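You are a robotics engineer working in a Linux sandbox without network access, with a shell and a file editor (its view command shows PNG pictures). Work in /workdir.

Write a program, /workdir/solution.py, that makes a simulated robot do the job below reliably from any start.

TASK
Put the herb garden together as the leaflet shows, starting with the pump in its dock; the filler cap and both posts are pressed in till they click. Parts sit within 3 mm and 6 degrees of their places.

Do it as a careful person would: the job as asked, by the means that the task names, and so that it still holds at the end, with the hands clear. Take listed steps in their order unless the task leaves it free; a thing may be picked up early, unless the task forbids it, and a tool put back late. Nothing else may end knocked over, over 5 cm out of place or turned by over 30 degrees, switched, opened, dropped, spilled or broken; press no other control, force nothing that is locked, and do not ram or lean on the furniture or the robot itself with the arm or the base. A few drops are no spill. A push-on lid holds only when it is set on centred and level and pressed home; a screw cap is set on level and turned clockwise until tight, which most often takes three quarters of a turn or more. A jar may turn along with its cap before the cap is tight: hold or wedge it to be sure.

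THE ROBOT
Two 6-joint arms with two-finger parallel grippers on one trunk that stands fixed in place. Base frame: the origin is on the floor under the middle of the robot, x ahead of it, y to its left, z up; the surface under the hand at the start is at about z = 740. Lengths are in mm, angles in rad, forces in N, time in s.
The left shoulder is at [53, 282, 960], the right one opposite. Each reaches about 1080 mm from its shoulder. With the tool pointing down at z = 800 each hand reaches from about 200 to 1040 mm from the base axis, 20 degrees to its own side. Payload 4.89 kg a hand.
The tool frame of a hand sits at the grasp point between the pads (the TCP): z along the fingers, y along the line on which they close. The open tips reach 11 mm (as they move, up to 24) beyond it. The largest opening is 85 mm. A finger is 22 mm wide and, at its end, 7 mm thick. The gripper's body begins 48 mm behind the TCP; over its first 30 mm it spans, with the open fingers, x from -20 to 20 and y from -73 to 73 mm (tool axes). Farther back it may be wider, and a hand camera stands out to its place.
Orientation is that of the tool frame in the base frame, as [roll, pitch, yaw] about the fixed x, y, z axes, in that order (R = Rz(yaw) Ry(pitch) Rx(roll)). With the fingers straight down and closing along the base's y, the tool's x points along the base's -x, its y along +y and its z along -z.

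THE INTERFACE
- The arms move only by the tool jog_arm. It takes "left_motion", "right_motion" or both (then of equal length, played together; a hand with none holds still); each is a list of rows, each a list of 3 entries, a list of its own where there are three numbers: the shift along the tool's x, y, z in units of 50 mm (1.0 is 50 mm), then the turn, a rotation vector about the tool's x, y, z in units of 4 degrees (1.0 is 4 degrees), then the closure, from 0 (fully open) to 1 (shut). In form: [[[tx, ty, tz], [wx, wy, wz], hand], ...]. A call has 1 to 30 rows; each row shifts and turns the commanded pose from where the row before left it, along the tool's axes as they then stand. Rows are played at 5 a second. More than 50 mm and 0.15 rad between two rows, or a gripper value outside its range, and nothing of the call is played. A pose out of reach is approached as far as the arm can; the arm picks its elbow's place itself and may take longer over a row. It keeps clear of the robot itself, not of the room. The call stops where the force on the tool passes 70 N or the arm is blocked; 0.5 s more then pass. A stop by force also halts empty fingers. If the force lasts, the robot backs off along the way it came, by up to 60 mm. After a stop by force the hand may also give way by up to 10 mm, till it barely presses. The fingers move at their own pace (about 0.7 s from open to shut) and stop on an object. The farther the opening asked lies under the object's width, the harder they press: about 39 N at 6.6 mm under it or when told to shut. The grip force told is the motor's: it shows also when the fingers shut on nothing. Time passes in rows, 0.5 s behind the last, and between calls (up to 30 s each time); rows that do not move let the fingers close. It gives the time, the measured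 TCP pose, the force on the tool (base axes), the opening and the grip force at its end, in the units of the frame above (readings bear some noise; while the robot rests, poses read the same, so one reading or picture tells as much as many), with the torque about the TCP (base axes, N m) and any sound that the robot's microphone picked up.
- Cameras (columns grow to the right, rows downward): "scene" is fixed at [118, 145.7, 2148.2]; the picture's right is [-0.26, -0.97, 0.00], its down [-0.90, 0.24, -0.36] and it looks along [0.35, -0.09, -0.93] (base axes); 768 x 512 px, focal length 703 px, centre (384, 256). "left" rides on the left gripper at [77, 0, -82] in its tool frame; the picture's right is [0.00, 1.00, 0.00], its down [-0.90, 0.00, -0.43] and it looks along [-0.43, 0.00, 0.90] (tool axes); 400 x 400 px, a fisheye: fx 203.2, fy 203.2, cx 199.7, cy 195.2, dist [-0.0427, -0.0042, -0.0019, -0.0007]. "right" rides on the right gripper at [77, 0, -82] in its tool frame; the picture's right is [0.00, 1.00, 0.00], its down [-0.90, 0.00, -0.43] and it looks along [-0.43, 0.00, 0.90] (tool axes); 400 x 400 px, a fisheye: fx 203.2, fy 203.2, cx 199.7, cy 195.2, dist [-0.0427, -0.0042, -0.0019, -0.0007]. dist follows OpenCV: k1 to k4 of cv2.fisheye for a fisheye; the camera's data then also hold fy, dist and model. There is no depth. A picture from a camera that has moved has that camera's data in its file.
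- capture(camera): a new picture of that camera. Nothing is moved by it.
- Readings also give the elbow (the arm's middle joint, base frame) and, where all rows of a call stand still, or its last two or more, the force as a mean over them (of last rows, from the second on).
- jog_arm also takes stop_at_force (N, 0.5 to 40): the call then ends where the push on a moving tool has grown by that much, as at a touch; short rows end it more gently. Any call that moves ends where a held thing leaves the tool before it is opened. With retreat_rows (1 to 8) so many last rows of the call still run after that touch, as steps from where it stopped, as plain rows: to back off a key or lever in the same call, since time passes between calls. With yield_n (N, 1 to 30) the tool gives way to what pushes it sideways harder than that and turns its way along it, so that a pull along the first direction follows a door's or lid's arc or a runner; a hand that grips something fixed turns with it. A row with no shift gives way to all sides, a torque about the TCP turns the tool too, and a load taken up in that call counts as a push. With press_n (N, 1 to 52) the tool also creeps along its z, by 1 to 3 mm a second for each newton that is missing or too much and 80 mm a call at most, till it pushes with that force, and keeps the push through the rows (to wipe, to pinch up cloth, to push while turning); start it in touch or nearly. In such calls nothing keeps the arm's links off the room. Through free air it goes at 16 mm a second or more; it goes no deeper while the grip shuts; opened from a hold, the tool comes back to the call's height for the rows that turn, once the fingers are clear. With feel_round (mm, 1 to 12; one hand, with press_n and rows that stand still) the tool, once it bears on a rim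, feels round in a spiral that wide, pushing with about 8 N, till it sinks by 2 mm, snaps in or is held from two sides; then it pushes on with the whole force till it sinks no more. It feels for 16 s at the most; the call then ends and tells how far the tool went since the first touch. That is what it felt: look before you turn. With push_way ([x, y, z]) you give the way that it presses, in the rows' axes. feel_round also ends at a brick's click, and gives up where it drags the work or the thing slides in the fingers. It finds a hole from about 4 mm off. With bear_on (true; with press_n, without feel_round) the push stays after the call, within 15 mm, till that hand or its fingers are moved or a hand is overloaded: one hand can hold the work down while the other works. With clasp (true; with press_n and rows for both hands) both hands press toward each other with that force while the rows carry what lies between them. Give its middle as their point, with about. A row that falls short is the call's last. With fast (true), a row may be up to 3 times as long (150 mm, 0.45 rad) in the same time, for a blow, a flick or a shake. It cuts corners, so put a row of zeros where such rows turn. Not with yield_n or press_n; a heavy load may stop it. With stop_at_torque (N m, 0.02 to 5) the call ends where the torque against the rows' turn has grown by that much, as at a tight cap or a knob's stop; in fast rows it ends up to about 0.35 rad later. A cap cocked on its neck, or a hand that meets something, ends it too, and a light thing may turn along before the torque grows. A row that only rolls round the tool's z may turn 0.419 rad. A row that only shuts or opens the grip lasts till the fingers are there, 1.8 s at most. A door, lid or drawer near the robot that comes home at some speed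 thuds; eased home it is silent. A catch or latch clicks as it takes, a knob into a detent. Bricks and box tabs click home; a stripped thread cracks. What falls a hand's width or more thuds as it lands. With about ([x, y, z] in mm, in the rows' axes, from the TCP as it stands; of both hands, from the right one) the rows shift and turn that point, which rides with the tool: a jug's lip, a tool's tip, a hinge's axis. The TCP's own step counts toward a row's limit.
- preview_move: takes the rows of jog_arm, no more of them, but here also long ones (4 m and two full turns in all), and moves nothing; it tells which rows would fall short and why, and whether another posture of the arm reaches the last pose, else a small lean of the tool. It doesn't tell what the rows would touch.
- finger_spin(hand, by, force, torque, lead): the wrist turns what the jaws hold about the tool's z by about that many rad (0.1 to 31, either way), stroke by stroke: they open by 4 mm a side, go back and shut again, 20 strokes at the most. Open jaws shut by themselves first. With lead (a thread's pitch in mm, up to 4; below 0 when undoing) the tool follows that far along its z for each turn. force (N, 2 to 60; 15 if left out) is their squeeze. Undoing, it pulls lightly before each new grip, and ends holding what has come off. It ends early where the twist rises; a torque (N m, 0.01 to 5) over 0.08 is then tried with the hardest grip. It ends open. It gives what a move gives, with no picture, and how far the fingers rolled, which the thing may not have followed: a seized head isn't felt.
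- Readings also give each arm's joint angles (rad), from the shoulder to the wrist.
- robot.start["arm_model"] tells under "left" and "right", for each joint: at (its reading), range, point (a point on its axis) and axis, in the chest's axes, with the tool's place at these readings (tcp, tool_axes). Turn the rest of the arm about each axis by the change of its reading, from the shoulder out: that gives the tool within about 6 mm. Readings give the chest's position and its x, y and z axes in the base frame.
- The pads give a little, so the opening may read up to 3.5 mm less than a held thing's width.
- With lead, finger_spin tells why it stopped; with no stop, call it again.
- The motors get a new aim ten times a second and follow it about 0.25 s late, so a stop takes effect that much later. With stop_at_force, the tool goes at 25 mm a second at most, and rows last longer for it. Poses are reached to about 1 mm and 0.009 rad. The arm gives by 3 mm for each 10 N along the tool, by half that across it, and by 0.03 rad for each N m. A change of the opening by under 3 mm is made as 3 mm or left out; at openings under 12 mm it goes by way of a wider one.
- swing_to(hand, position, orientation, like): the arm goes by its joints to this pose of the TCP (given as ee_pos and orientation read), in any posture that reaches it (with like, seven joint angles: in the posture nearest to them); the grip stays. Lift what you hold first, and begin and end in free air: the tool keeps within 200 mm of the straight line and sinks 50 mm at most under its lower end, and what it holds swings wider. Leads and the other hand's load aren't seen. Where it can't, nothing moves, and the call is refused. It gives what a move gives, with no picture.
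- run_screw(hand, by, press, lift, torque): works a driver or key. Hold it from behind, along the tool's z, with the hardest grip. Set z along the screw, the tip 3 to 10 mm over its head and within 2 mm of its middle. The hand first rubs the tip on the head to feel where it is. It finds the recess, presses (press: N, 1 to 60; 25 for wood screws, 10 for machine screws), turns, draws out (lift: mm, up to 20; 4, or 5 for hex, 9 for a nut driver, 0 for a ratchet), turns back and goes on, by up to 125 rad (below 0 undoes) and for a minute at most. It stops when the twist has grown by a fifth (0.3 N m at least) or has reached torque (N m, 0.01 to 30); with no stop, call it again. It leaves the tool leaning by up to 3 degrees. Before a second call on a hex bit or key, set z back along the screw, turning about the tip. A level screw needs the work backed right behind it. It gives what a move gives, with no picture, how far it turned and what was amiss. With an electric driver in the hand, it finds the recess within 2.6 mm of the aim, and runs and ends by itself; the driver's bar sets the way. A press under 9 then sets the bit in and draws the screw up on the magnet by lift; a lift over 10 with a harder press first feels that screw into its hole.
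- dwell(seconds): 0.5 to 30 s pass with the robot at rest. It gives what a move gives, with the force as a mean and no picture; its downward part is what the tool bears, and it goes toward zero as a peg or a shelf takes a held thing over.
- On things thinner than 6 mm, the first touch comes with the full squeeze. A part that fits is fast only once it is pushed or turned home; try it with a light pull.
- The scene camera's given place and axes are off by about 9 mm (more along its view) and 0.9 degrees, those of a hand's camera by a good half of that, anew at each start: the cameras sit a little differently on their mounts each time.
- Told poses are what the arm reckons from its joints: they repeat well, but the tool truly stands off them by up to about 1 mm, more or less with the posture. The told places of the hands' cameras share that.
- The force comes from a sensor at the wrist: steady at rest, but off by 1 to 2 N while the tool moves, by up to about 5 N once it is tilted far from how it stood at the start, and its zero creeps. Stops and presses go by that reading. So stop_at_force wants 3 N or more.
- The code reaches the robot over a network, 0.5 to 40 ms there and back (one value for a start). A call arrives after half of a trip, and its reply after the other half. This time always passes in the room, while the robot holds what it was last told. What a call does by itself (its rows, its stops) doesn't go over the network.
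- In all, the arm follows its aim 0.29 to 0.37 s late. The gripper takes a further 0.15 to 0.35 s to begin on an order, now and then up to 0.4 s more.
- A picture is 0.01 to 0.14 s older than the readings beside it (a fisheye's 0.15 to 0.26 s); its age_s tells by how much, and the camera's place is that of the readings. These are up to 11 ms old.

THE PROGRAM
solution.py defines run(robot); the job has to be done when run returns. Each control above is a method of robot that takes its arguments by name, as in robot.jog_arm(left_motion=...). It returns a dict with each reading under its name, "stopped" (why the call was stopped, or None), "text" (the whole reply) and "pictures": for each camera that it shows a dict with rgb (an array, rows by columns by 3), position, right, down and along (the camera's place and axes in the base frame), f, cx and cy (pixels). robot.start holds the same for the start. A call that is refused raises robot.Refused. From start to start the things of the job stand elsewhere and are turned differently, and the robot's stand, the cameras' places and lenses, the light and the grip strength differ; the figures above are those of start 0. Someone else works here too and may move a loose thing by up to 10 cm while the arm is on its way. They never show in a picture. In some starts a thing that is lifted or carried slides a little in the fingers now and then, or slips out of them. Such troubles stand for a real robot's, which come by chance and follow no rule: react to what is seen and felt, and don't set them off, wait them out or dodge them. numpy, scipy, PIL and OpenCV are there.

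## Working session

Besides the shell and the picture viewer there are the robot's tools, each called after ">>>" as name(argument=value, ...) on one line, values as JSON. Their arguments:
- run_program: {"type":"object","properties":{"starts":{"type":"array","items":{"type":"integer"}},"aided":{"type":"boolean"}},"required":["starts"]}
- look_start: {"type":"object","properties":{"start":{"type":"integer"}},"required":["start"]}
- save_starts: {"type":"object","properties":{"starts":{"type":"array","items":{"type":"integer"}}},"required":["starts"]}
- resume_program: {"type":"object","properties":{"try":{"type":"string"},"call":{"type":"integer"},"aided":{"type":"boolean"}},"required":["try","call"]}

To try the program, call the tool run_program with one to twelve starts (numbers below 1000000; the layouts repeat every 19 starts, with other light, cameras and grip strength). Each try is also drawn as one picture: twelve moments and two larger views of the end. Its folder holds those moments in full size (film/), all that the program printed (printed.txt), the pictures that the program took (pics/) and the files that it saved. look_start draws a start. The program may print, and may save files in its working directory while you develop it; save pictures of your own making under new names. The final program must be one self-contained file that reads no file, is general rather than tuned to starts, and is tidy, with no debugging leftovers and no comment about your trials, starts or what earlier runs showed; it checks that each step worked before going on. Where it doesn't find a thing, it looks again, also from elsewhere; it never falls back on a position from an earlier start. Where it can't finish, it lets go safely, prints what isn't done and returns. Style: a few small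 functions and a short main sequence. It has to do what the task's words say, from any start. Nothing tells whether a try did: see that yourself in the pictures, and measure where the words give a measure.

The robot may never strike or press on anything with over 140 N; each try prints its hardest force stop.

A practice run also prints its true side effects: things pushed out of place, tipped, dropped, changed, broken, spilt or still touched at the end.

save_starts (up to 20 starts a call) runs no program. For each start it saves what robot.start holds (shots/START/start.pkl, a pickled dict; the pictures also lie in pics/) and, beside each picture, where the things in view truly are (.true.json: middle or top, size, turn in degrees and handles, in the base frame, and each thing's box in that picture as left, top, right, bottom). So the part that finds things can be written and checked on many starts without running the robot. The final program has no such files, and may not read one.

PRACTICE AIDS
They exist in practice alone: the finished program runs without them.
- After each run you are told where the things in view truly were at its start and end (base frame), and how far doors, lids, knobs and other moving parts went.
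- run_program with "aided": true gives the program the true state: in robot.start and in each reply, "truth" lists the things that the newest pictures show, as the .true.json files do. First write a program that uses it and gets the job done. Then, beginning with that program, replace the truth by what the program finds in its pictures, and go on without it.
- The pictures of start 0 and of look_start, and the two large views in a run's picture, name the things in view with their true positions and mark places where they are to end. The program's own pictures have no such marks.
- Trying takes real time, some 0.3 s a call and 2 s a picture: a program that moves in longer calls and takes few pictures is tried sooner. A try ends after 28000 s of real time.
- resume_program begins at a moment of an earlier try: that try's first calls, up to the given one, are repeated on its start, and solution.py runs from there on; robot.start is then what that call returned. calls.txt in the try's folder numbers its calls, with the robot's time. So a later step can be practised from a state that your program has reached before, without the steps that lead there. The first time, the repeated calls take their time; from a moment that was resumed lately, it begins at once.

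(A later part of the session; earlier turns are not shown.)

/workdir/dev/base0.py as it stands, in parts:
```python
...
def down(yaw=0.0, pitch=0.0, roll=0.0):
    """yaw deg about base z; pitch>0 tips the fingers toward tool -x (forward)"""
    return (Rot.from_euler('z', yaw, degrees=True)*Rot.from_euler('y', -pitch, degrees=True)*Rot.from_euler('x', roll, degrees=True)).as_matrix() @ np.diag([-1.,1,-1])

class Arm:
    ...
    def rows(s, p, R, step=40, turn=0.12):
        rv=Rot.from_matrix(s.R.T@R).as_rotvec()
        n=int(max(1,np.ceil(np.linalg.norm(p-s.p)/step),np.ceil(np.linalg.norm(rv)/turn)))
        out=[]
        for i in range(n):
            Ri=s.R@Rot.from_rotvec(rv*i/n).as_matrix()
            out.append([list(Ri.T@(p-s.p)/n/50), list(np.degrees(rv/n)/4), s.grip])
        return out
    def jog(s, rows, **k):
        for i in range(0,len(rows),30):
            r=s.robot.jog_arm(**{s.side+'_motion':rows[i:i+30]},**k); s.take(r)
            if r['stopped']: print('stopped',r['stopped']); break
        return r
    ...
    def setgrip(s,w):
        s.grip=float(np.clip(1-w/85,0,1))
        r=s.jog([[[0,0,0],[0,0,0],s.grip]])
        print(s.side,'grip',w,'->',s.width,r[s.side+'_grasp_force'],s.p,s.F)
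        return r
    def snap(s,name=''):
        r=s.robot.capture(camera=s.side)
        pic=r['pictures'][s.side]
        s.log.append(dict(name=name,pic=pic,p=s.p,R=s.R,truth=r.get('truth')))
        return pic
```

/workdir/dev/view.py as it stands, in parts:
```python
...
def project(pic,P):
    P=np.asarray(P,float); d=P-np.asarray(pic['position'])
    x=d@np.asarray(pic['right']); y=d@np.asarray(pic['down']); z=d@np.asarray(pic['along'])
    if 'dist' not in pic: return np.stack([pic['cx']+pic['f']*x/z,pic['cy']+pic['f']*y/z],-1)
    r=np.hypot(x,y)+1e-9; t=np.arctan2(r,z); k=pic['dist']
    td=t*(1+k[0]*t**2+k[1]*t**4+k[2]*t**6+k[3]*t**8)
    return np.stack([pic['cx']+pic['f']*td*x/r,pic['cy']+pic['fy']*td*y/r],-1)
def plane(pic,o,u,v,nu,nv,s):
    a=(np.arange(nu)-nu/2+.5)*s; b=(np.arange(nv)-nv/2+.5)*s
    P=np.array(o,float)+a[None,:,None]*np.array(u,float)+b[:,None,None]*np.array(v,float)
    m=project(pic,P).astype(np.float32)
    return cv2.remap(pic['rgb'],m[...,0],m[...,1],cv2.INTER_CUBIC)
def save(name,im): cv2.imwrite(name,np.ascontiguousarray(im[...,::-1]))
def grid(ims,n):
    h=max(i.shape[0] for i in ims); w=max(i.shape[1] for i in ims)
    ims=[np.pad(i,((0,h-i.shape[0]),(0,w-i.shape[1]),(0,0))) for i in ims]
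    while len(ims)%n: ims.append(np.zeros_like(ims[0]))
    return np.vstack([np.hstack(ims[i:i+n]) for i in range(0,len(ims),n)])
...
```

View /workdir/tmp/a.png

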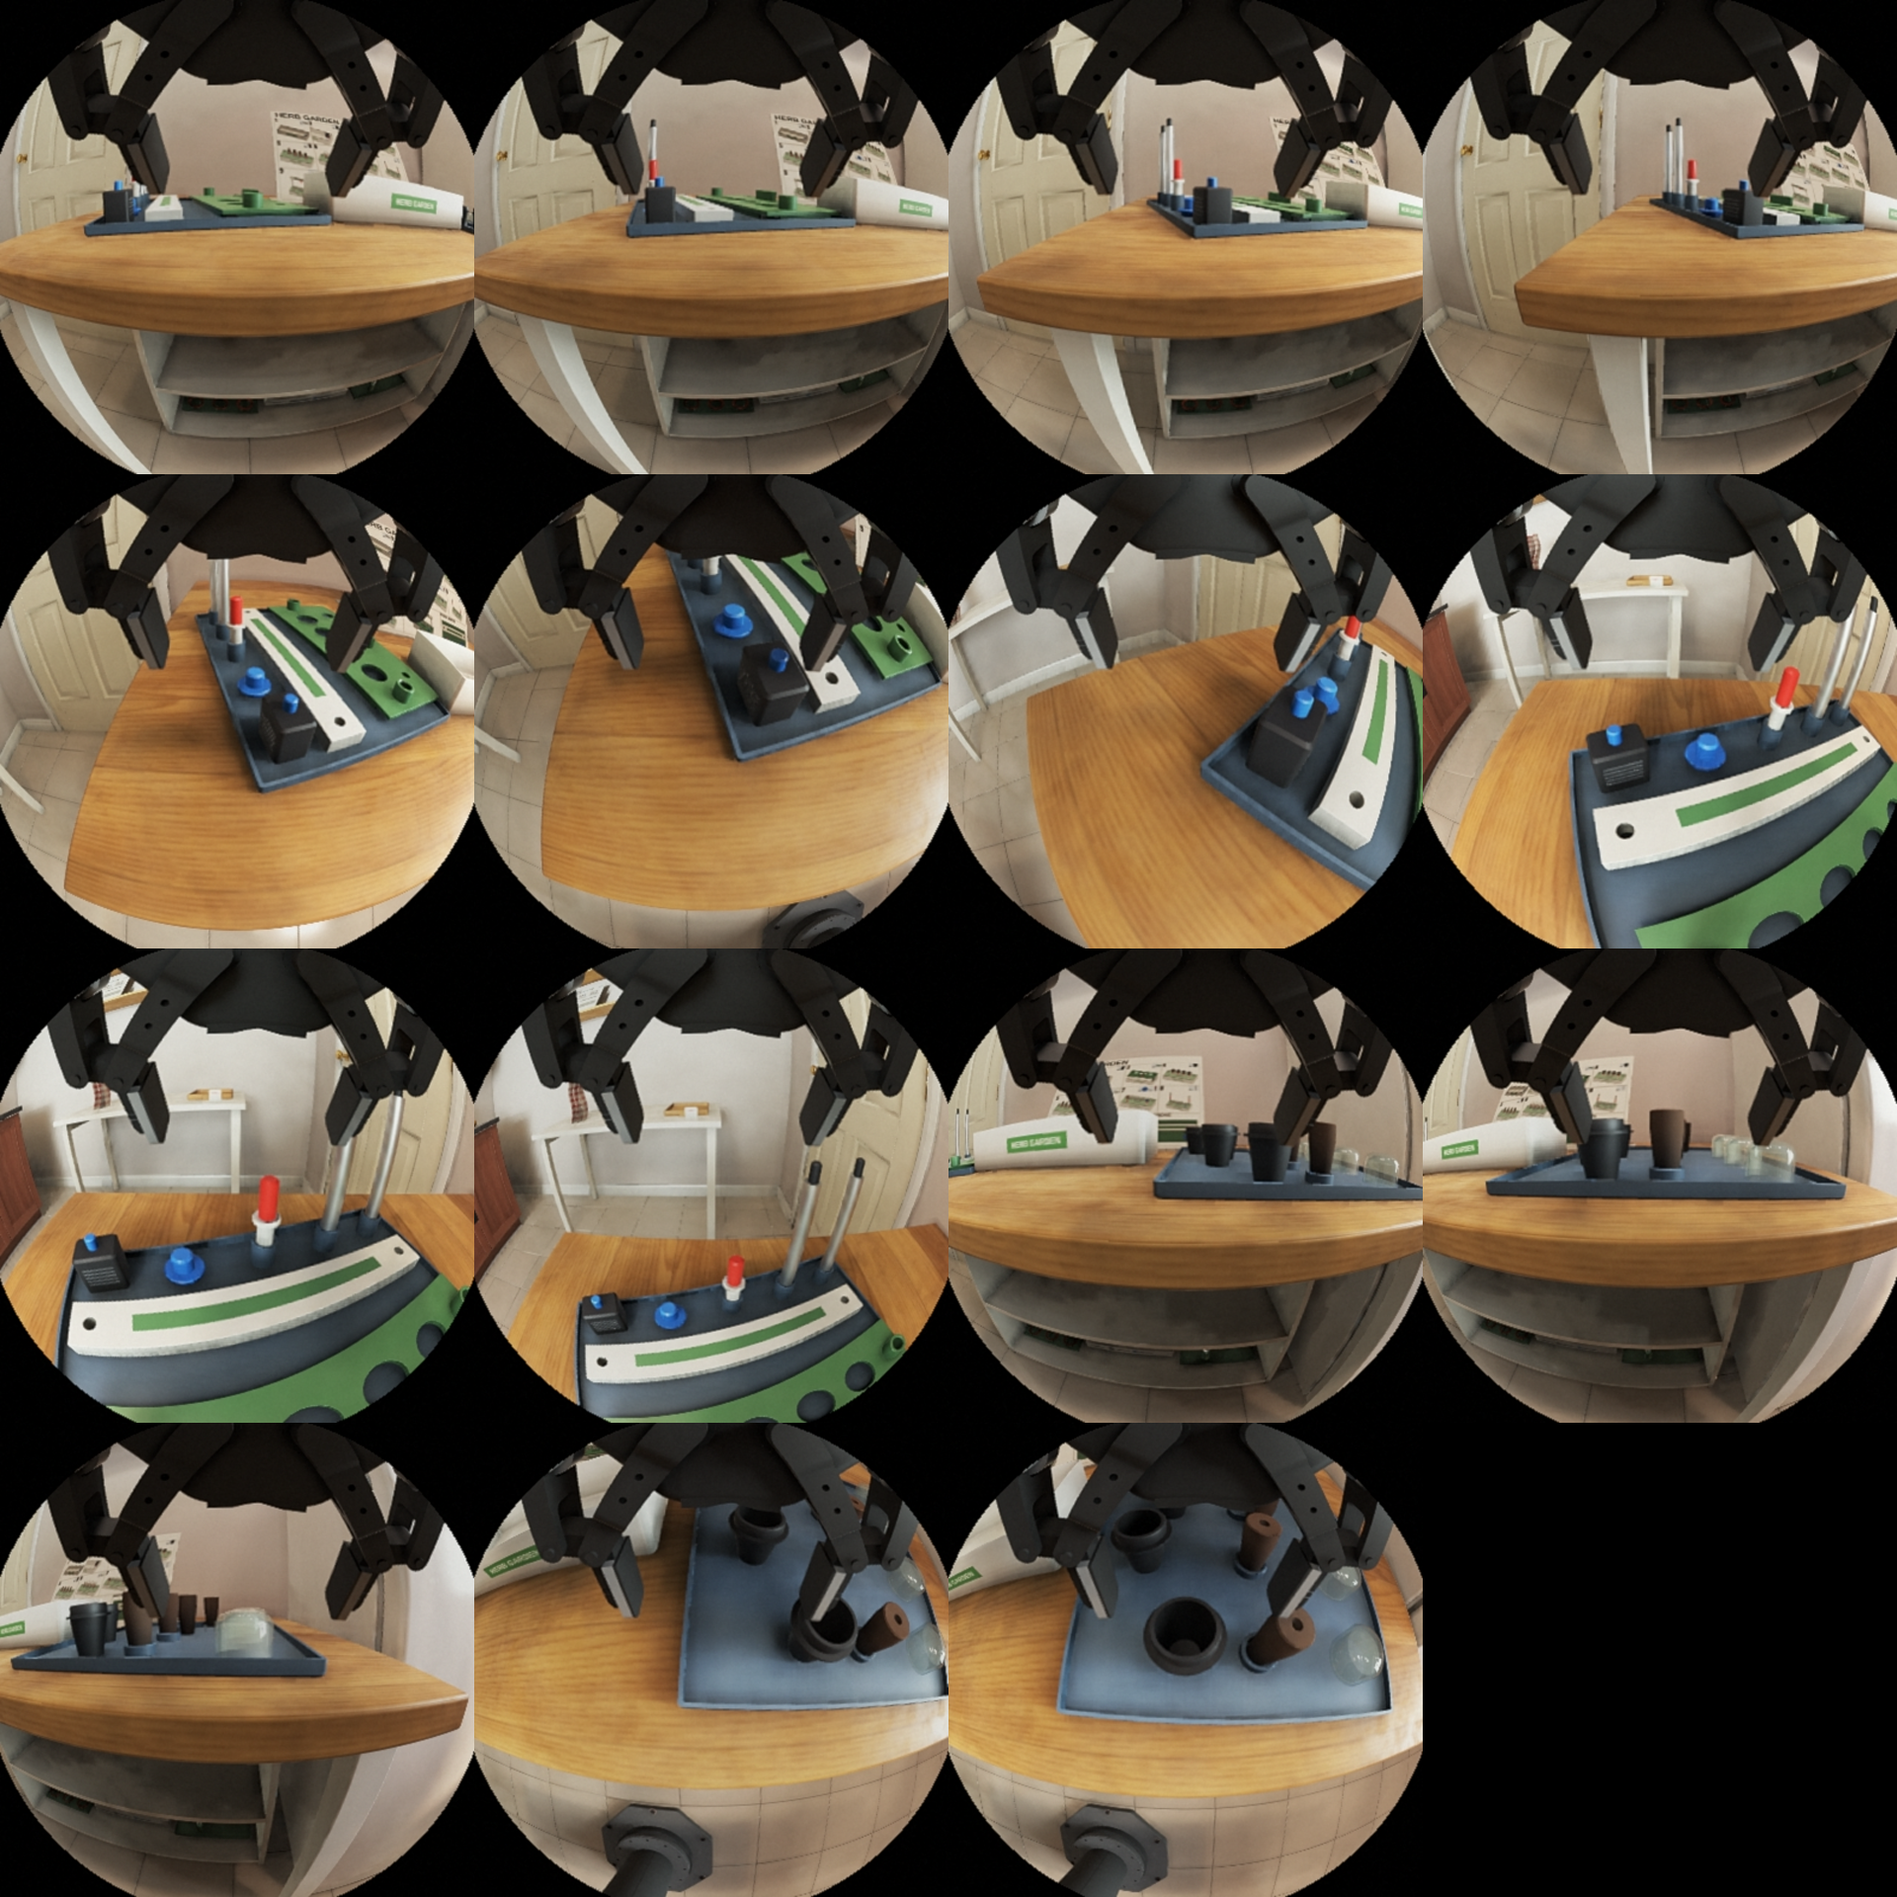

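```bash
cd /workdir; python3 -c "
import sys; sys.path.insert(0,'dev')
from view import *
from scipy.spatial.transform import Rotation as Rot
L=pickle.load(open('runs/005_start0/log.pkl','rb'))
for l in L[:15]+L[20:28]+L[45:54]:
    p=l['pic'];R=l['R']
    C=np.array([p['right'],p['down'],p['along']]).T
    a=np.radians(25.5)
    N=np.array([[0,1,0],[-np.cos(a),0,-np.sin(a)],[-np.sin(a),0,np.cos(a)]]).T
    print(l['name'],np.round(R.T@(p['position']-l['p']),1),np.round(Rot.from_matrix(R.T@C@N.T).as_rotvec()*1000,1),l['p'],p['position'])
def pin(pic,f=330,n=640,tilt=0):
    u,v=np.meshgrid(np.arange(n)-n/2,np.arange(n)-n/2)
    t=np.radians(tilt); A=pic['along']*np.cos(t)-pic['down']*np.sin(t); D=pic['down']*np.cos(t)+pic['along']*np.sin(t)
    P=pic['position']+100*(A-u[...,None]/f*pic['right']-v[...,None]/f*D)
    m=project(pic,P).astype(np.float32)
    return cv2.remap(pic['rgb'],m[...,0],m[...,1],cv2.INTER_CUBIC)
save('tmp/a.png',grid([pin(L[i]['pic'],500,700,-15) for i in (25,26,27,28)],2))
"
```

```text
s0 [ 77.4   0.5 -81.2] [-0.1  0.2 -2.2] [700.  249.6 899.3] [622.8 249.9 980.7]
s [ 77.5   0.3 -81.2] [-1.2 -0.1 -2.2] [700.  249.9 899.6] [622.5 250.2 980.8]
s [ 77.4   0.3 -81.2] [-1.3  0.  -2.2] [700.  249.9 899.6] [622.6 250.2 980.8]
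s [ 77.4   0.3 -81.1] [-1.3  0.  -2.2] [700.  249.9 899.7] [622.6 250.2 980.8]
cal [ 77.7   0.5 -81. ] [-1.1  0.2 -2.2] [717.  250.2 878.1] [639.3 250.7 959.1]
cal [ 77.4   0.7 -80.8] [ 0.2 -0.2 -1.4] [735.3 250.1 853. ] [699.3 250.3 958.9]
cal [ 77.7   0.7 -81.4] [-1.5  0.2 -0.4] [700.5 249.5 900. ] [599.4 250.4 949.4]
cal [ 76.7   0.8 -80.9] [-1.1 -1.6 -1.6] [714.5 254.5 957.2] [ 660.3  200.7 1038.4]
cal [ 76.2   0.5 -81.2] [ 1.  -0.6 -0.3] [699.8 247.4 968.2] [ 699.5  171.2 1049.4]
cal [ 77.5   0.4 -80.8] [ 0.1  0.4 -1.8] [776.8 230.3 917.8] [699.4 231.  998.7]
cal [ 77.8  -0.2 -80.9] [-0.1  1.  -1.6] [714.6 234.9 878.5] [659.4 290.  959.2]
cal [ 77.3  -0.5 -81. ] [ 0.2  2.  -2.4] [699.8 223.1 877.2] [698.9 300.2 958.4]
cal [ 77.5  -0.7 -80.7] [ 0.3 -0.3 -1.7] [700.4 204.9 857.4] [699.7 249.7 959.9]
cal [ 77.6   0.6 -80.9] [-0.2 -1.  -1.1] [679.8 241.1 899.1] [602.8 242.1 980.5]
deck [ 77.3   0.6 -80.8] [-0.5  0.5 -1.1] [622.  259.3 785.6] [559.4 260.  878.2]
tank [ 77.1   0.6 -80.7] [-1.7  0.4 -0.4] [742.4 100.1 850.4] [688.4 100.7 948.1]
tank [ 77.6   0.6 -80.7] [-1.5 -0.2 -0.6] [ 7.440e+02 -3.000e-01  8.516e+02] [6.896e+02 3.000e-01 9.494e+02]
tank [ 77.3   0.4 -80.9] [-0.9 -0.2 -1.2] [742.2 -99.5 850.6] [689.  -99.4 949. ]
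tank [ 77.2   0.8 -80.9] [ 0.7  1.  -1.8] [ 713.6 -120.1  831. ] [ 659.8 -118.6  929. ]
x [ 77.8   0.5 -81.3] [-1.   0.3  0.2] [7.996e+02 6.000e-01 9.502e+02] [6.915e+02 8.000e-01 9.815e+02]
leaf [ 77.8   0.7 -81.1] [-1.7 -1.3 -0.9] [970.2 100.  918. ] [869.6 100.6 968. ]
leaf [ 77.4   0.6 -81.3] [-1.1  1.  -0.3] [968.4  42.  918.6] [867.4  42.3 967.6]
leaf [ 77.9   0.6 -81.2] [-2.5 -0.7 -0.7] [967.5  38.1 918.4] [866.1  38.6 967.2]
posts [ 76.4   0.8 -80.6] [ 0.1 -1.5 -0.4] [679.8 385.2 857.7] [679.3 281.7 898.1]
posts [ 76.9   0.5 -80.5] [-0.7 -1.5 -0.7] [759.9 390.3 877.7] [759.1 281.2 899.7]
posts [ 76.8   1.  -80.7] [-0.4 -0.8 -0.5] [761.  389.3 957.2] [760.7 280.1 979. ]
x [ 77.4   0.6 -81. ] [-1.7  1.2 -1. ] [ 598.5  251.2 1000.3] [ 520.9  252.7 1081.1]
x [ 77.5   0.4 -80.5] [-1.5 -0.8 -1.6] [ 600.1 -200.   997.9] [ 522.8 -199.6 1078.6]
x [ 77.9   0.5 -81.4] [-1.3 -0.5 -0.9] [ 470.1 -249.9  850.9] [ 357.5 -249.4  854. ]
side2 [ 78.1   0.4 -81.6] [-2.7 -1.1  0.1] [ 522.7 -220.1  791.4] [ 410.  -220.   783.7]
side2 [ 77.7   0.5 -81.7] [-1.5 -1.1  0.3] [ 522.5 -335.9  790. ] [ 410.  -335.5  782.8]
side2 [ 78.1   0.6 -81.9] [-1.3 -0.4 -0.2] [ 522.7 -424.1  791.4] [ 409.8 -423.6  784.1]
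```

View /workdir/tmp/a.png

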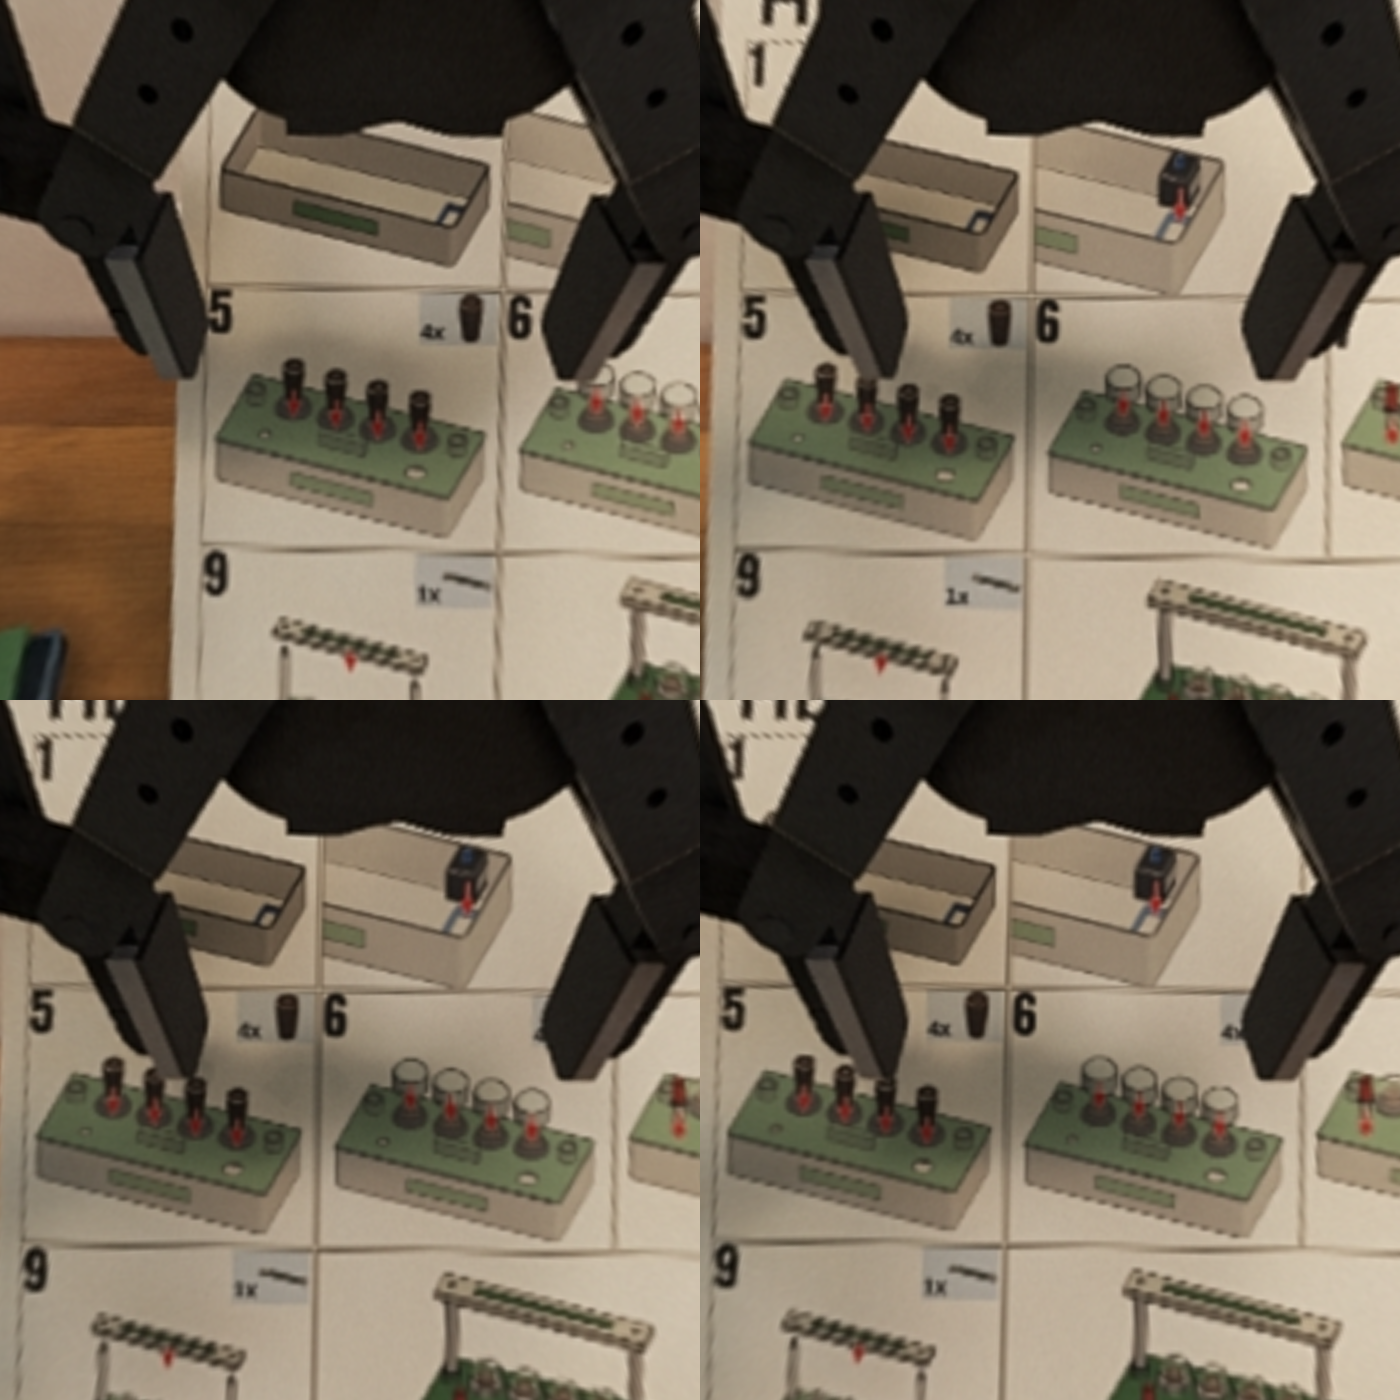

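```bash
cd /workdir; cat > dev/sfm.py <<'EOF'
import sys; sys.path.insert(0,'/workdir/dev')
from view import *
from scipy.spatial.transform import Rotation as Rot
from scipy.optimize import least_squares
A=np.radians(25.5)
MOUNT=np.array([[0,1,0],[-np.cos(A),0,-np.sin(A)],[-np.sin(A),0,np.cos(A)]]).T
def corrected(l,m,use_ee=False):
    p=dict(l['pic']); C=np.array([p['right'],p['down'],p['along']]).T
    u,_,vt=np.linalg.svd(C); C=u@vt; c=p['position']
    if use_ee: C=l['R']@MOUNT; c=l['p']+l['R']@[77,0,-82]
    p['position']=c+C@MOUNT.T@m[:3]
    C=C@Rot.from_rotvec(np.array(m[3:6])/1000).as_matrix()
    p['right'],p['down'],p['along']=C.T
    return p
def rays(p,uv):
    x=(uv[...,0]-p['cx'])/p['f']; y=(uv[...,1]-p['cy'])/p['fy']; td=np.hypot(x,y)+1e-12; t=td.copy(); k=p['dist']
    for _ in range(8): t=td/(1+k[0]*t**2+k[1]*t**4+k[2]*t**6+k[3]*t**8)
    return (np.sin(t)*x/td)[...,None]*p['right']+(np.sin(t)*y/td)[...,None]*p['down']+np.cos(t)[...,None]*p['along']
def top(p,c,z,nu,nv,s,yaw=0):
    a=np.radians(yaw); X=np.array([np.cos(a),np.sin(a),0]); Y=np.array([-np.sin(a),np.cos(a),0])
    return plane(p,[c[0],c[1],z],X,-Y,nu,nv,s)
def ticks(im,s,step=10):
    im=im.copy(); h,w=im.shape[:2]
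    for k in range(-40,41):
        x=int(round(w/2-.5+k*step/s)); y=int(round(h/2-.5+k*step/s)); col=(255,255,0) if k%5 else (255,0,255)
        for j in range(-40,41):
            yy=int(round(h/2-.5+j*step/s))
            if 0<=x<w and 0<=yy<h: cv2.circle(im,(x,yy),1 if (k%5 or j%5) else 2,(255,255,0) if (k%5 or j%5) else (255,0,255),-1)
    return im
EOF
python3 -c "
import sys; sys.path.insert(0,'dev')
from sfm import *
L=pickle.load(open('runs/005_start0/log.pkl','rb'))
save('tmp/a.png',grid([ticks(top(corrected(L[i],np.zeros(6)),(702,249),756,1200,520,.28,3),.28) for i in (5,12)],1))
"
```

```text
(no output)
```

View /workdir/tmp/a.png

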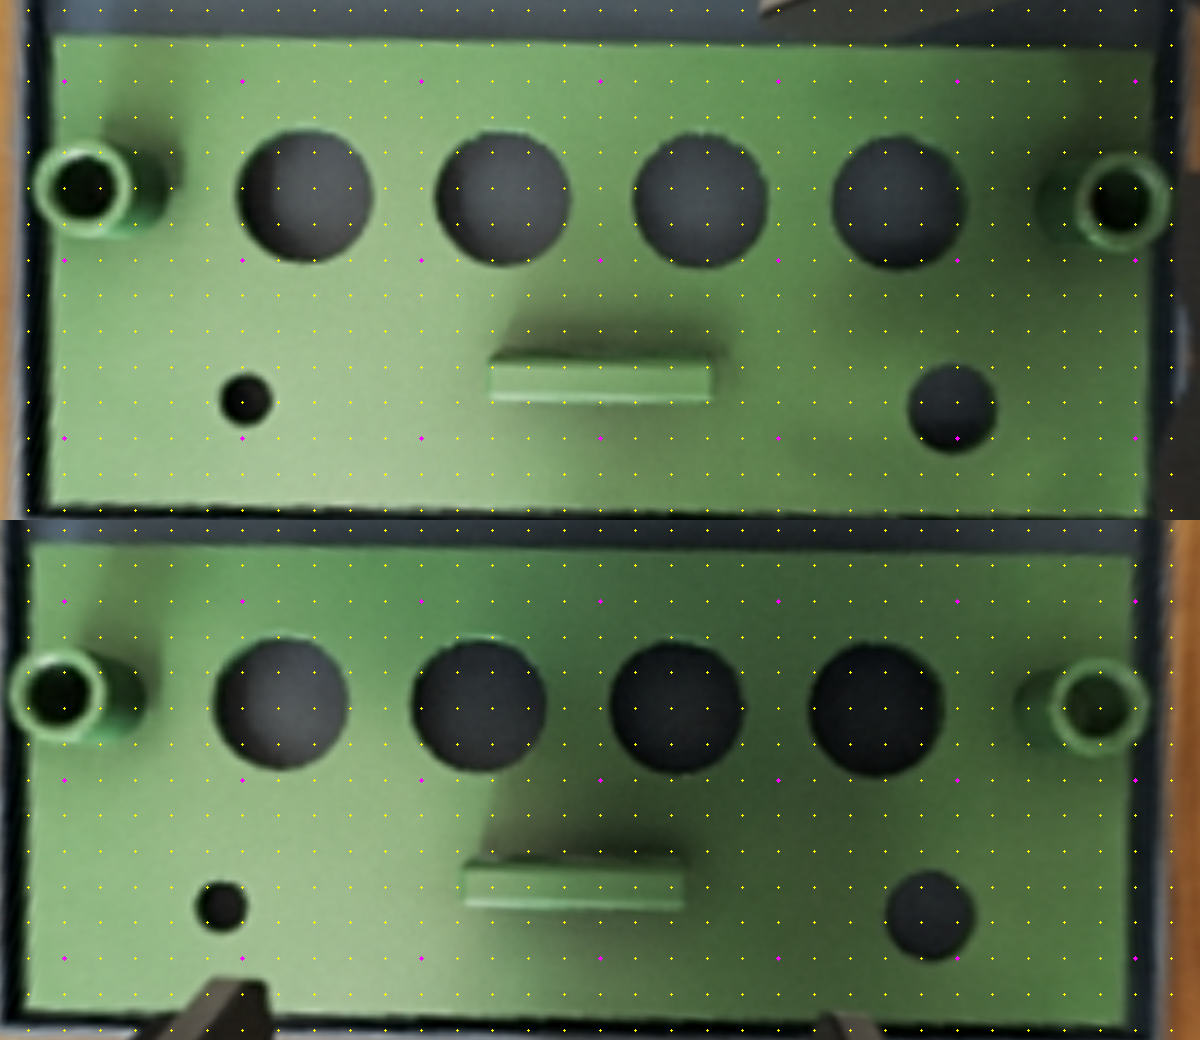

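```bash
cd /workdir; cat > dev/fit1.py <<'EOF'
from sfm import *
def samp(img,uv):
    uv=uv.astype(np.float32); return cv2.remap(img,uv[...,0],uv[...,1],cv2.INTER_LINEAR,borderMode=cv2.BORDER_REPLICATE)
def ring(c,r,n=24,sign=1):
    a=np.arange(n)*2*np.pi/n; u=np.stack([np.cos(a),np.sin(a)],1); return np.array(c)+r*u, sign*u
def rect(hx,hy,step=8,margin=8,c=(0,0)):
    P=[];N=[]
    for s in (-1,1):
        for x in np.linspace(-1,1,max(2,int(2*(hx-margin)/step))): P.append((x*(hx-margin),s*hy));N.append((0,s))
        for y in np.linspace(-1,1,max(2,int(2*(hy-margin)/step))): P.append((s*hx,y*(hy-margin)));N.append((s,0))
    return np.array(P)+c,np.array(N,float)
def rz(a): return Rot.from_euler('z',a,degrees=True).as_matrix()
def measure(p,P,N,feat,rng,T=None):
    uv=project(p,P); T=np.cross([0,0,1],N) if T is None else T
    t=project(p,P+T*.5)-uv; n=np.stack([t[:,1],-t[:,0]],1); n/=np.linalg.norm(n,axis=1)[:,None]+1e-9
    n*=np.sign(((project(p,P+N*.5)-uv)*n).sum(1))[:,None]
    s=np.arange(-rng-2,rng+2.01,.25)
    prof=samp(feat,uv[:,None]+n[:,None]*s[None,:,None])
    d=(prof[:,:-8]-prof[:,8:]); d=cv2.GaussianBlur(d,(9,1),2); s=s[4:-4]
    k=np.clip(np.argmax(d,1),1,len(s)-2); i=np.arange(len(k))
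    a,b,c=d[i,k-1],d[i,k],d[i,k+1]
    off=s[k]+.25*np.clip(.5*(a-c)/(a-2*b+c-1e-9),-1,1)
    ok=(np.abs(off)<rng)&(np.hypot(*(uv-200).T)<200)&(uv[:,1]<235+0*uv[:,0])
    return uv+n*off[:,None],n,b,ok
def solve(views,model,x0,free,feat,rngs=(8,5,3,2,2),thr=6,use_ee=False,show=None):
    """x0 dict; model(x,C)-> P,N ; mount keys m0..m5"""
    x=dict(x0); F=[feat(l['pic']['rgb'].astype(np.float32)) for l in views]
    M=lambda x:np.array([x['m%d'%i] for i in range(6)])
    for rng in rngs:
        obs=[]
        for l,f in zip(views,F):
            p=corrected(l,M(x),use_ee); P,N=model(x,p['position'])
            q,n,b,ok=measure(p,P,N,f,rng); obs.append((q,n,ok&(b>thr),p['position']))
        def res(v,split=False):
            y=dict(x); y.update(zip(free,v)); r=[]
            for l,(q,n,ok,C) in zip(views,obs):
                r.append((((project(corrected(l,M(y),use_ee),model(y,C)[0])-q)*n).sum(1)+y.get('bias',0))[ok])
            return r if split else np.concatenate(r)
        use=free if rng<=3 else [k for k in free if k[0]=='m' or k in('x','y','yaw')]
        fr=free; free=use
        s=least_squares(res,[x[k] for k in free],loss='cauchy',f_scale=.15*rng); x.update(zip(free,s.x)); rr=res(s.x,True); free=fr
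    J=s.jac; sd=np.sqrt(np.diag(np.linalg.pinv(J.T@J)))*.3
    print({k:(round(x[k],2),round(d,2)) for k,d in zip(free,map(float,sd))}.__repr__().replace('np.float64',''))
    print('per view',[(len(r),round(float(np.median(np.abs(r))),2)) for r in rr if len(r)])
    return x
def overlay(l,x,model,k=2):
    p=corrected(l,np.array([x['m%d'%i] for i in range(6)])); im=up(p['rgb'],k).copy()
    for u in project(p,model(x,p['position'])[0]): cv2.circle(im,tuple(np.round(((u+.5)*k-.5)*16).astype(int)),12,(255,0,255),-1,shift=4)
    return im[::-1,::-1]
def place(x,P2,N2,z0,z1,C):
    R=rz(x['yaw']); P=np.c_[P2,np.zeros(len(P2))]@R.T+[x['x'],x['y'],0]; N=np.c_[N2,np.zeros(len(P2))]@R.T
    P[:,2]=np.where(((C-P)*N).sum(1)>0,z0,z1); return P,N
def deck(x,C):
    S=[ring((k*x['pitch'],x['hy']),x['hr'],24,-1) for k in (-1.5,-.5,.5,1.5)]+[ring((x['fx'],x['fy']),x['fr'],12,-1),ring((x['cx'],x['cy']),x['cr'],16,-1),rect(155,66)]
    P,N=place(x,np.vstack([s[0] for s in S]),np.vstack([s[1] for s in S]),x['z']-x['th'],x['z'],C)
    return P,N
green=lambda im: im[...,1]-.5*im[...,2]-.5*im[...,0]
if __name__=='__main__':
    L=pickle.load(open('/workdir/runs/005_start0/log.pkl','rb'))
    x0=dict(x=702,y=249,yaw=3,z=756,th=3,pitch=56,hy=18,hr=19.3,fx=-100,fy=-38,fr=7.3,cx=100,cy=-38,cr=12.7,bias=0,**{'m%d'%i:0 for i in range(6)})
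    for ee in (False,True):
      for feat in (green,lambda im:im[...,1]-.5*im[...,2]):
        x=solve(L[3:15],deck,x0,list(x0),feat,use_ee=ee)
EOF
cd dev; time python3 fit1.py
```

```text
{'x': ((701.2), 0.03), 'y': ((249.85), 0.03), 'yaw': ((2.6), 0.03), 'z': ((755.17), 0.15), 'th': ((1.33), 0.17), 'pitch': ((55.99), 0.03), 'hy': ((21.83), 0.03), 'hr': ((19.27), 0.04), 'fx': ((-100.07), 0.08), 'fy': ((-36.04), 0.07), 'fr': ((7.16), 0.06), 'cx': ((100.05), 0.1), 'cy': ((-36.1), 0.1), 'cr': ((12.93), 0.08), 'bias': ((0.23), 0.03), 'm0': ((2.69), 0.11), 'm1': ((6.04), 0.12), 'm2': ((-0.28), 0.14), 'm3': ((-2.24), 0.4), 'm4': ((-1.53), 0.47), 'm5': ((-5.3), 0.37)}
per view [(171, 0.12), (171, 0.11), (135, 0.26), (206, 0.17), (218, 0.13), (224, 0.13), (221, 0.1), (196, 0.14), (220, 0.22), (191, 0.28), (154, 0.13), (58, 0.2)]
{'x': ((701.26), 0.03), 'y': ((249.86), 0.03), 'yaw': ((2.58), 0.03), 'z': ((754.83), 0.16), 'th': ((0.51), 0.16), 'pitch': ((56.03), 0.03), 'hy': ((21.86), 0.03), 'hr': ((19.36), 0.04), 'fx': ((-100.09), 0.07), 'fy': ((-36.04), 0.07), 'fr': ((7.51), 0.05), 'cx': ((100.1), 0.1), 'cy': ((-36.02), 0.09), 'cr': ((12.98), 0.07), 'bias': ((0.16), 0.03), 'm0': ((2.7), 0.11), 'm1': ((6.3), 0.12), 'm2': ((0.04), 0.15), 'm3': ((-2.38), 0.39), 'm4': ((-2.42), 0.48), 'm5': ((-5.13), 0.34)}
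per view [(170, 0.14), (171, 0.11), (135, 0.27), (208, 0.19), (219, 0.12), (224, 0.12), (221, 0.1), (196, 0.11), (220, 0.2), (191, 0.24), (154, 0.13), (58, 0.1)]
{'x': ((701.81), 0.03), 'y': ((248.91), 0.03), 'yaw': ((2.58), 0.03), 'z': ((755.95), 0.14), 'th': ((1.31), 0.18), 'pitch': ((55.97), 0.03), 'hy': ((21.86), 0.04), 'hr': ((19.26), 0.04), 'fx': ((-100.06), 0.08), 'fy': ((-35.99), 0.08), 'fr': ((7.15), 0.06), 'cx': ((100.03), 0.1), 'cy': ((-36.09), 0.1), 'cr': ((12.9), 0.08), 'bias': ((0.23), 0.03), 'm0': ((2.71), 0.11), 'm1': ((6.07), 0.13), 'm2': ((0.08), 0.13), 'm3': ((-3.0), 0.42), 'm4': ((-1.86), 0.51), 'm5': ((-6.7), 0.43)}
per view [(171, 0.11), (172, 0.16), (135, 0.2), (205, 0.17), (218, 0.16), (224, 0.15), (220, 0.18), (195, 0.13), (220, 0.22), (191, 0.23), (154, 0.19), (58, 0.25)]
{'x': ((701.87), 0.03), 'y': ((248.92), 0.03), 'yaw': ((2.55), 0.03), 'z': ((755.79), 0.15), 'th': ((0.45), 0.17), 'pitch': ((56.01), 0.03), 'hy': ((21.89), 0.03), 'hr': ((19.33), 0.04), 'fx': ((-100.06), 0.08), 'fy': ((-35.99), 0.07), 'fr': ((7.49), 0.05), 'cx': ((100.07), 0.1), 'cy': ((-36.07), 0.1), 'cr': ((12.94), 0.08), 'bias': ((0.15), 0.03), 'm0': ((2.76), 0.11), 'm1': ((6.32), 0.13), 'm2': ((0.26), 0.14), 'm3': ((-3.38), 0.39), 'm4': ((-2.75), 0.5), 'm5': ((-6.46), 0.4)}
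per view [(170, 0.12), (172, 0.15), (135, 0.19), (207, 0.17), (219, 0.14), (224, 0.14), (220, 0.18), (196, 0.1), (220, 0.21), (192, 0.24), (154, 0.17), (58, 0.16)]
real	0m8.047s
user	0m15.555s
sys	0m0.056s
```

```bash
cd /workdir/dev; cat > fit2.py <<'EOF'
from fit1 import *
L=pickle.load(open('/workdir/runs/005_start0/log.pkl','rb'))
M0=np.array([2.73,6.2,.15,-3.2,-2.3,-6.6])
def side(l,c,zc,nu,nv,s):
    p=corrected(l,M0,True); d=np.array([c[0],c[1],0])-p['position']*[1,1,0]; d/=np.linalg.norm(d)
    return ticks(plane(p,[c[0],c[1],zc],np.cross(d,[0,0,1]),[0,0,-1],nu,nv,s),s)
if __name__=='__main__':
    ims=[side(L[52],(597,-336),770,400,460,.16),side(L[52],(595,-283),770,400,460,.16),side(L[53],(594,-424),770,400,460,.16),side(L[38],(644,392),770,400,460,.16)]
    a=grid(ims,4)
    b=grid([ticks(top(corrected(L[i],M0,True),(750,-10),810,800,400,.45,-90),.45) for i in (20,22)],2)
    save('../tmp/a.png',grid([a,b],1))
EOF
python3 fit2.py
```

```text
(no output)
```

View /workdir/tmp/a.png

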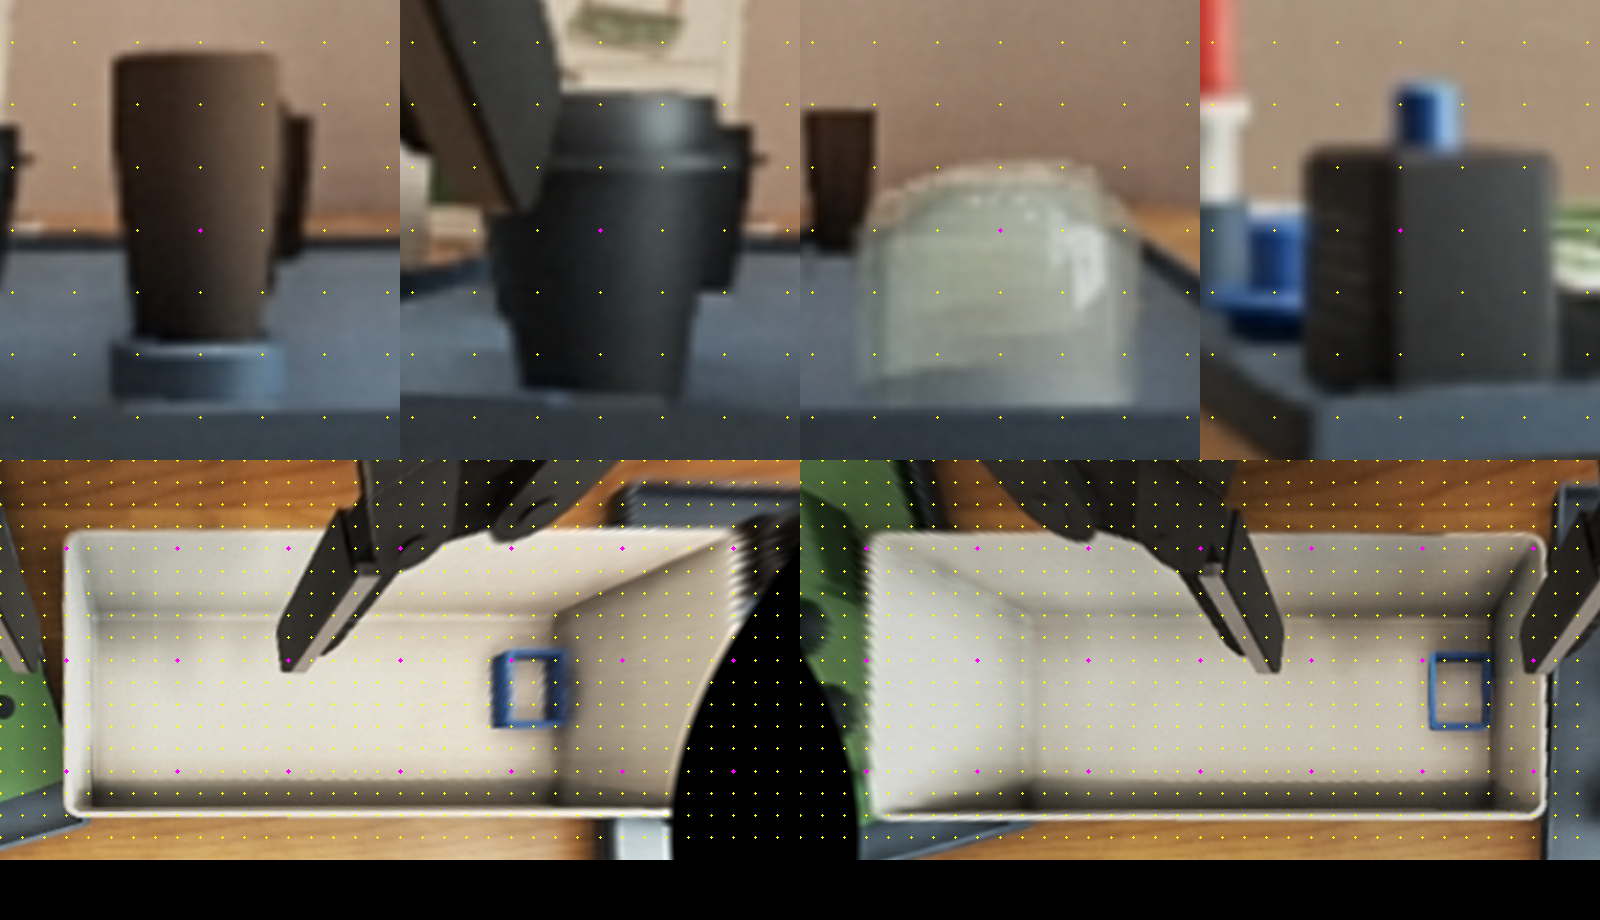

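```bash
cd /workdir/dev; cat > tanks.py <<'EOF'
from fit1 import *
out={}
for s in range(19):
    d=pickle.load(open(f'../shots/{s}/start.pkl','rb'))
    T=json.load(open(f'../shots/{s}/pics/000_scene.true.json'))['things']
    dk=[t for t in T if t['name']=='grow deck'][0]
    res=[]
    for cam in ('scene','left','right'):
        p=d['pictures'][cam]; im=p['rgb'].astype(np.float32); f=cv2.GaussianBlur(im.min(2),(0,0),1)
        P,N=rect(153,64,12); best=(0,)
        gx,gy=np.meshgrid(np.arange(-60,120,4)+dk['centre'][0],np.arange(-360,-180,4)+dk['centre'][1]); G=np.stack([gx.ravel(),gy.ravel(),0*gx.ravel()],1)
        for yaw in range(-104,-75,2):
            A,B=place(dict(x=0,y=0,yaw=yaw),P,N,810,810,np.zeros(3))
            vis=((p['position']-A-[dk['centre'][0],dk['centre'][1]-270,0])*B).sum(1)>0
            A[vis,2]=742
            sc=np.clip(samp(f,project(p,G[:,None]+A-5*B))-samp(f,project(p,G[:,None]+A+5*B)),-20,50).mean(1)
            k=sc.argmax()
            if sc[k]>best[0]: best=(round(float(sc[k])),int(G[k,0]),int(G[k,1]),yaw)
        res.append(best)
    b=max(res); out[s]=b[1:]
    print(s,dk['centre'][:2],dk['yaw'],res)
pickle.dump(out,open('tanks.pkl','wb'))
EOF
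python3 tanks.py
```

```text
0 [702.0, 249.0] 3.0 [(50, 738, -7, -90), (43, 746, -15, -90), (49, 742, -11, -88)]
1 [809.0, 271.0] -2.0 [(49, 857, -17, -90), (22, 841, -17, -88), (42, 845, -17, -90)]
2 [851.0, 198.0] 1.0 [(50, 907, -50, -88), (11, 899, -162, -80), (18, 895, -70, -94)]
3 [683.0, 352.0] -1.0 [(50, 747, 92, -90), (43, 751, 80, -90), (50, 747, 96, -90)]
4 [745.0, 177.0] 4.0 [(48, 789, -111, -90), (41, 797, -115, -90), (39, 801, -107, -88)]
5 [855.0, 213.0] 5.0 [(45, 915, -91, -92), (23, 887, -75, -90), (35, 899, -67, -92)]
6 [868.0, 253.0] 5.0 [(50, 916, -23, -90), (38, 884, -15, -90), (30, 892, -11, -92)]
7 [766.0, 160.0] 9.0 [(44, 826, -92, -90), (36, 786, -108, -90), (41, 806, -112, -90)]
8 [810.0, 252.0] 0.0 [(50, 854, -8, -90), (40, 842, -8, -90), (38, 850, -8, -90)]
9 [750.0, 208.0] 3.0 [(41, 822, -40, -90), (42, 786, -56, -92), (44, 786, -60, -90)]
10 [815.0, 258.0] 4.0 [(48, 847, -22, -90), (28, 851, -26, -90), (37, 839, 2, -90)]
11 [695.0, 328.0] -3.0 [(44, 751, 20, -92), (49, 747, 24, -90), (48, 743, 36, -90)]
12 [792.0, 163.0] -6.0 [(50, 836, -97, -92), (24, 840, -105, -86), (23, 852, -109, -90)]
13 [697.0, 223.0] -2.0 [(50, 773, -53, -92), (42, 741, -49, -90), (50, 745, -65, -90)]
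14 [718.0, 163.0] 2.0 [(42, 774, -81, -92), (42, 750, -133, -90), (50, 750, -121, -90)]
15 [750.0, 270.0] 1.0 [(46, 818, -22, -90), (44, 794, -18, -90), (40, 798, -14, -88)]
16 [712.0, 356.0] 1.0 [(13, 652, 0, -94), (43, 752, 92, -90), (42, 740, 92, -90)]
17 [762.0, 255.0] 2.0 [(47, 798, -13, -90), (36, 798, -9, -90), (45, 786, -5, -90)]
18 [749.0, 337.0] -1.0 [(50, 813, 33, -90), (44, 793, 29, -90), (36, 797, 41, -90)]
```

```bash
cd /workdir; cat > dev/e3.py <<'EOF'
def run(robot):
    L=Arm(robot,'left'); Rr=Arm(robot,'right')
    Z=lambda A,n:[[[0,0,0],[0,0,0],A.grip]]*n
    def go(A,p,R,name=None,step=40,**k):
        r=A.jog(A.rows(np.array(p,float),R,step)+([] if k else Z(A,2)),**k)
        if name: A.snap(name)
        return r
    def cam(A,c,R,name):
        go(A,np.array(c,float)-R@np.array([77,0,-82.]),R,name)
    T=np.array([620,0,800.])
    go(L,[620,0,900],down(0)); go(L,T,down(0))
    for i in range(4):
        print('err',np.round(L.p-T,2),np.round(Rot.from_matrix(L.R@down(0).T).as_rotvec()*1000,1)); go(L,T,down(0))
    for i in range(3):
        L.jog(Z(L,2)); print('zero',L.p)
    for i in range(4):
        L.jog([[[0.004,0,0],[0,0,0],0]]+Z(L,2)); print('step',L.p)
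    for w in (85,60,40,20,0):
        L.setgrip(w); go(L,[620,0,772],down(0)); r=go(L,[620,0,745],down(0),step=2,stop_at_force=4); print('touch',w,L.width,L.p,L.F,r['t']); go(L,[620,0,800],down(0))
    print(r['text'])
    # inspect left things
    L.setgrip(50)
    def show(name,zc):
        go(L,[L.p[0],L.p[1],1000],down(0)); go(L,[640,60,1000],down(0),name+'_own')
        for dz,pit,dist in ((0,64,135),(-60,90,110)):
            cam(Rr,[640,60-dist,1000+zc+dz],down(90,pit),name)
        go(L,[640,60,1000],down(-90)); cam(Rr,[640,60-150,1000+zc],down(90,64),name); go(L,[640,60,1000],down(0))
    go(Rr,[600,-250,1050],down(90,40))
    for name,xy,z,w,zc in (('cap',(637,418),786,35,-30),('float',(704,421),832,35,-50),('post',(774,425),905,35,-75)):
        L.setgrip(w); go(L,[*xy,1000],down(0)); go(L,[*xy,z+40],down(0),name+'_pre'); go(L,[*xy,z],down(0),stop_at_force=4); L.snap(name+'_at'); L.setgrip(0)
        p=L.p.copy(); show(name,zc); r=robot.dwell(seconds=1); print(name,r['left_force'])
        go(L,[*xy,1000],down(0)); go(L,p+[0,0,35],down(0)); go(L,p,down(0),step=3,stop_at_force=5); print(L.p-p); L.setgrip(w); go(L,[*xy,1000],down(0))
    L.setgrip(35); R=down(2.6); xy=(703.4,217)
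    go(L,[*xy,1000],R); go(L,[*xy,800],R); go(L,[*xy,783],R,stop_at_force=4); L.setgrip(0); L.snap('deck_at'); p=L.p.copy()
    go(L,[*xy,1000],R,'deck_own'); r=robot.dwell(seconds=1); print('deck',r['left_force'],r['left_wrist_torque'])
    go(L,[700,100,1050],R)
    for c,pit in (([700,-70,1020],64),([700,-40,930],100),([580,-20,1010],64),([600,20,930],105)): cam(Rr,c,down(90,pit),'deck')
    go(Rr,[600,-250,1050],down(90,40))
    go(L,[*xy,1000],R); go(L,p+[0,0,15],R); go(L,p,R,step=3,stop_at_force=5); L.setgrip(35); go(L,[*xy,900],R)
    # tank
    L.setgrip(0); go(L,[742,0,900],down(0),'tank0'); go(L,[710,-15,815],down(0)); r=go(L,[670,-15,815],down(0),step=3,stop_at_force=12); print('push',L.p,L.F)
    go(L,[710,-15,815],down(0)); L.setgrip(85); go(L,[742,0,900],down(0),'tank1')
    pickle.dump(L.log+Rr.log,open('log.pkl','wb'))
EOF
cat dev/base0.py dev/e3.py > solution.py
```

```text
(no output)
```

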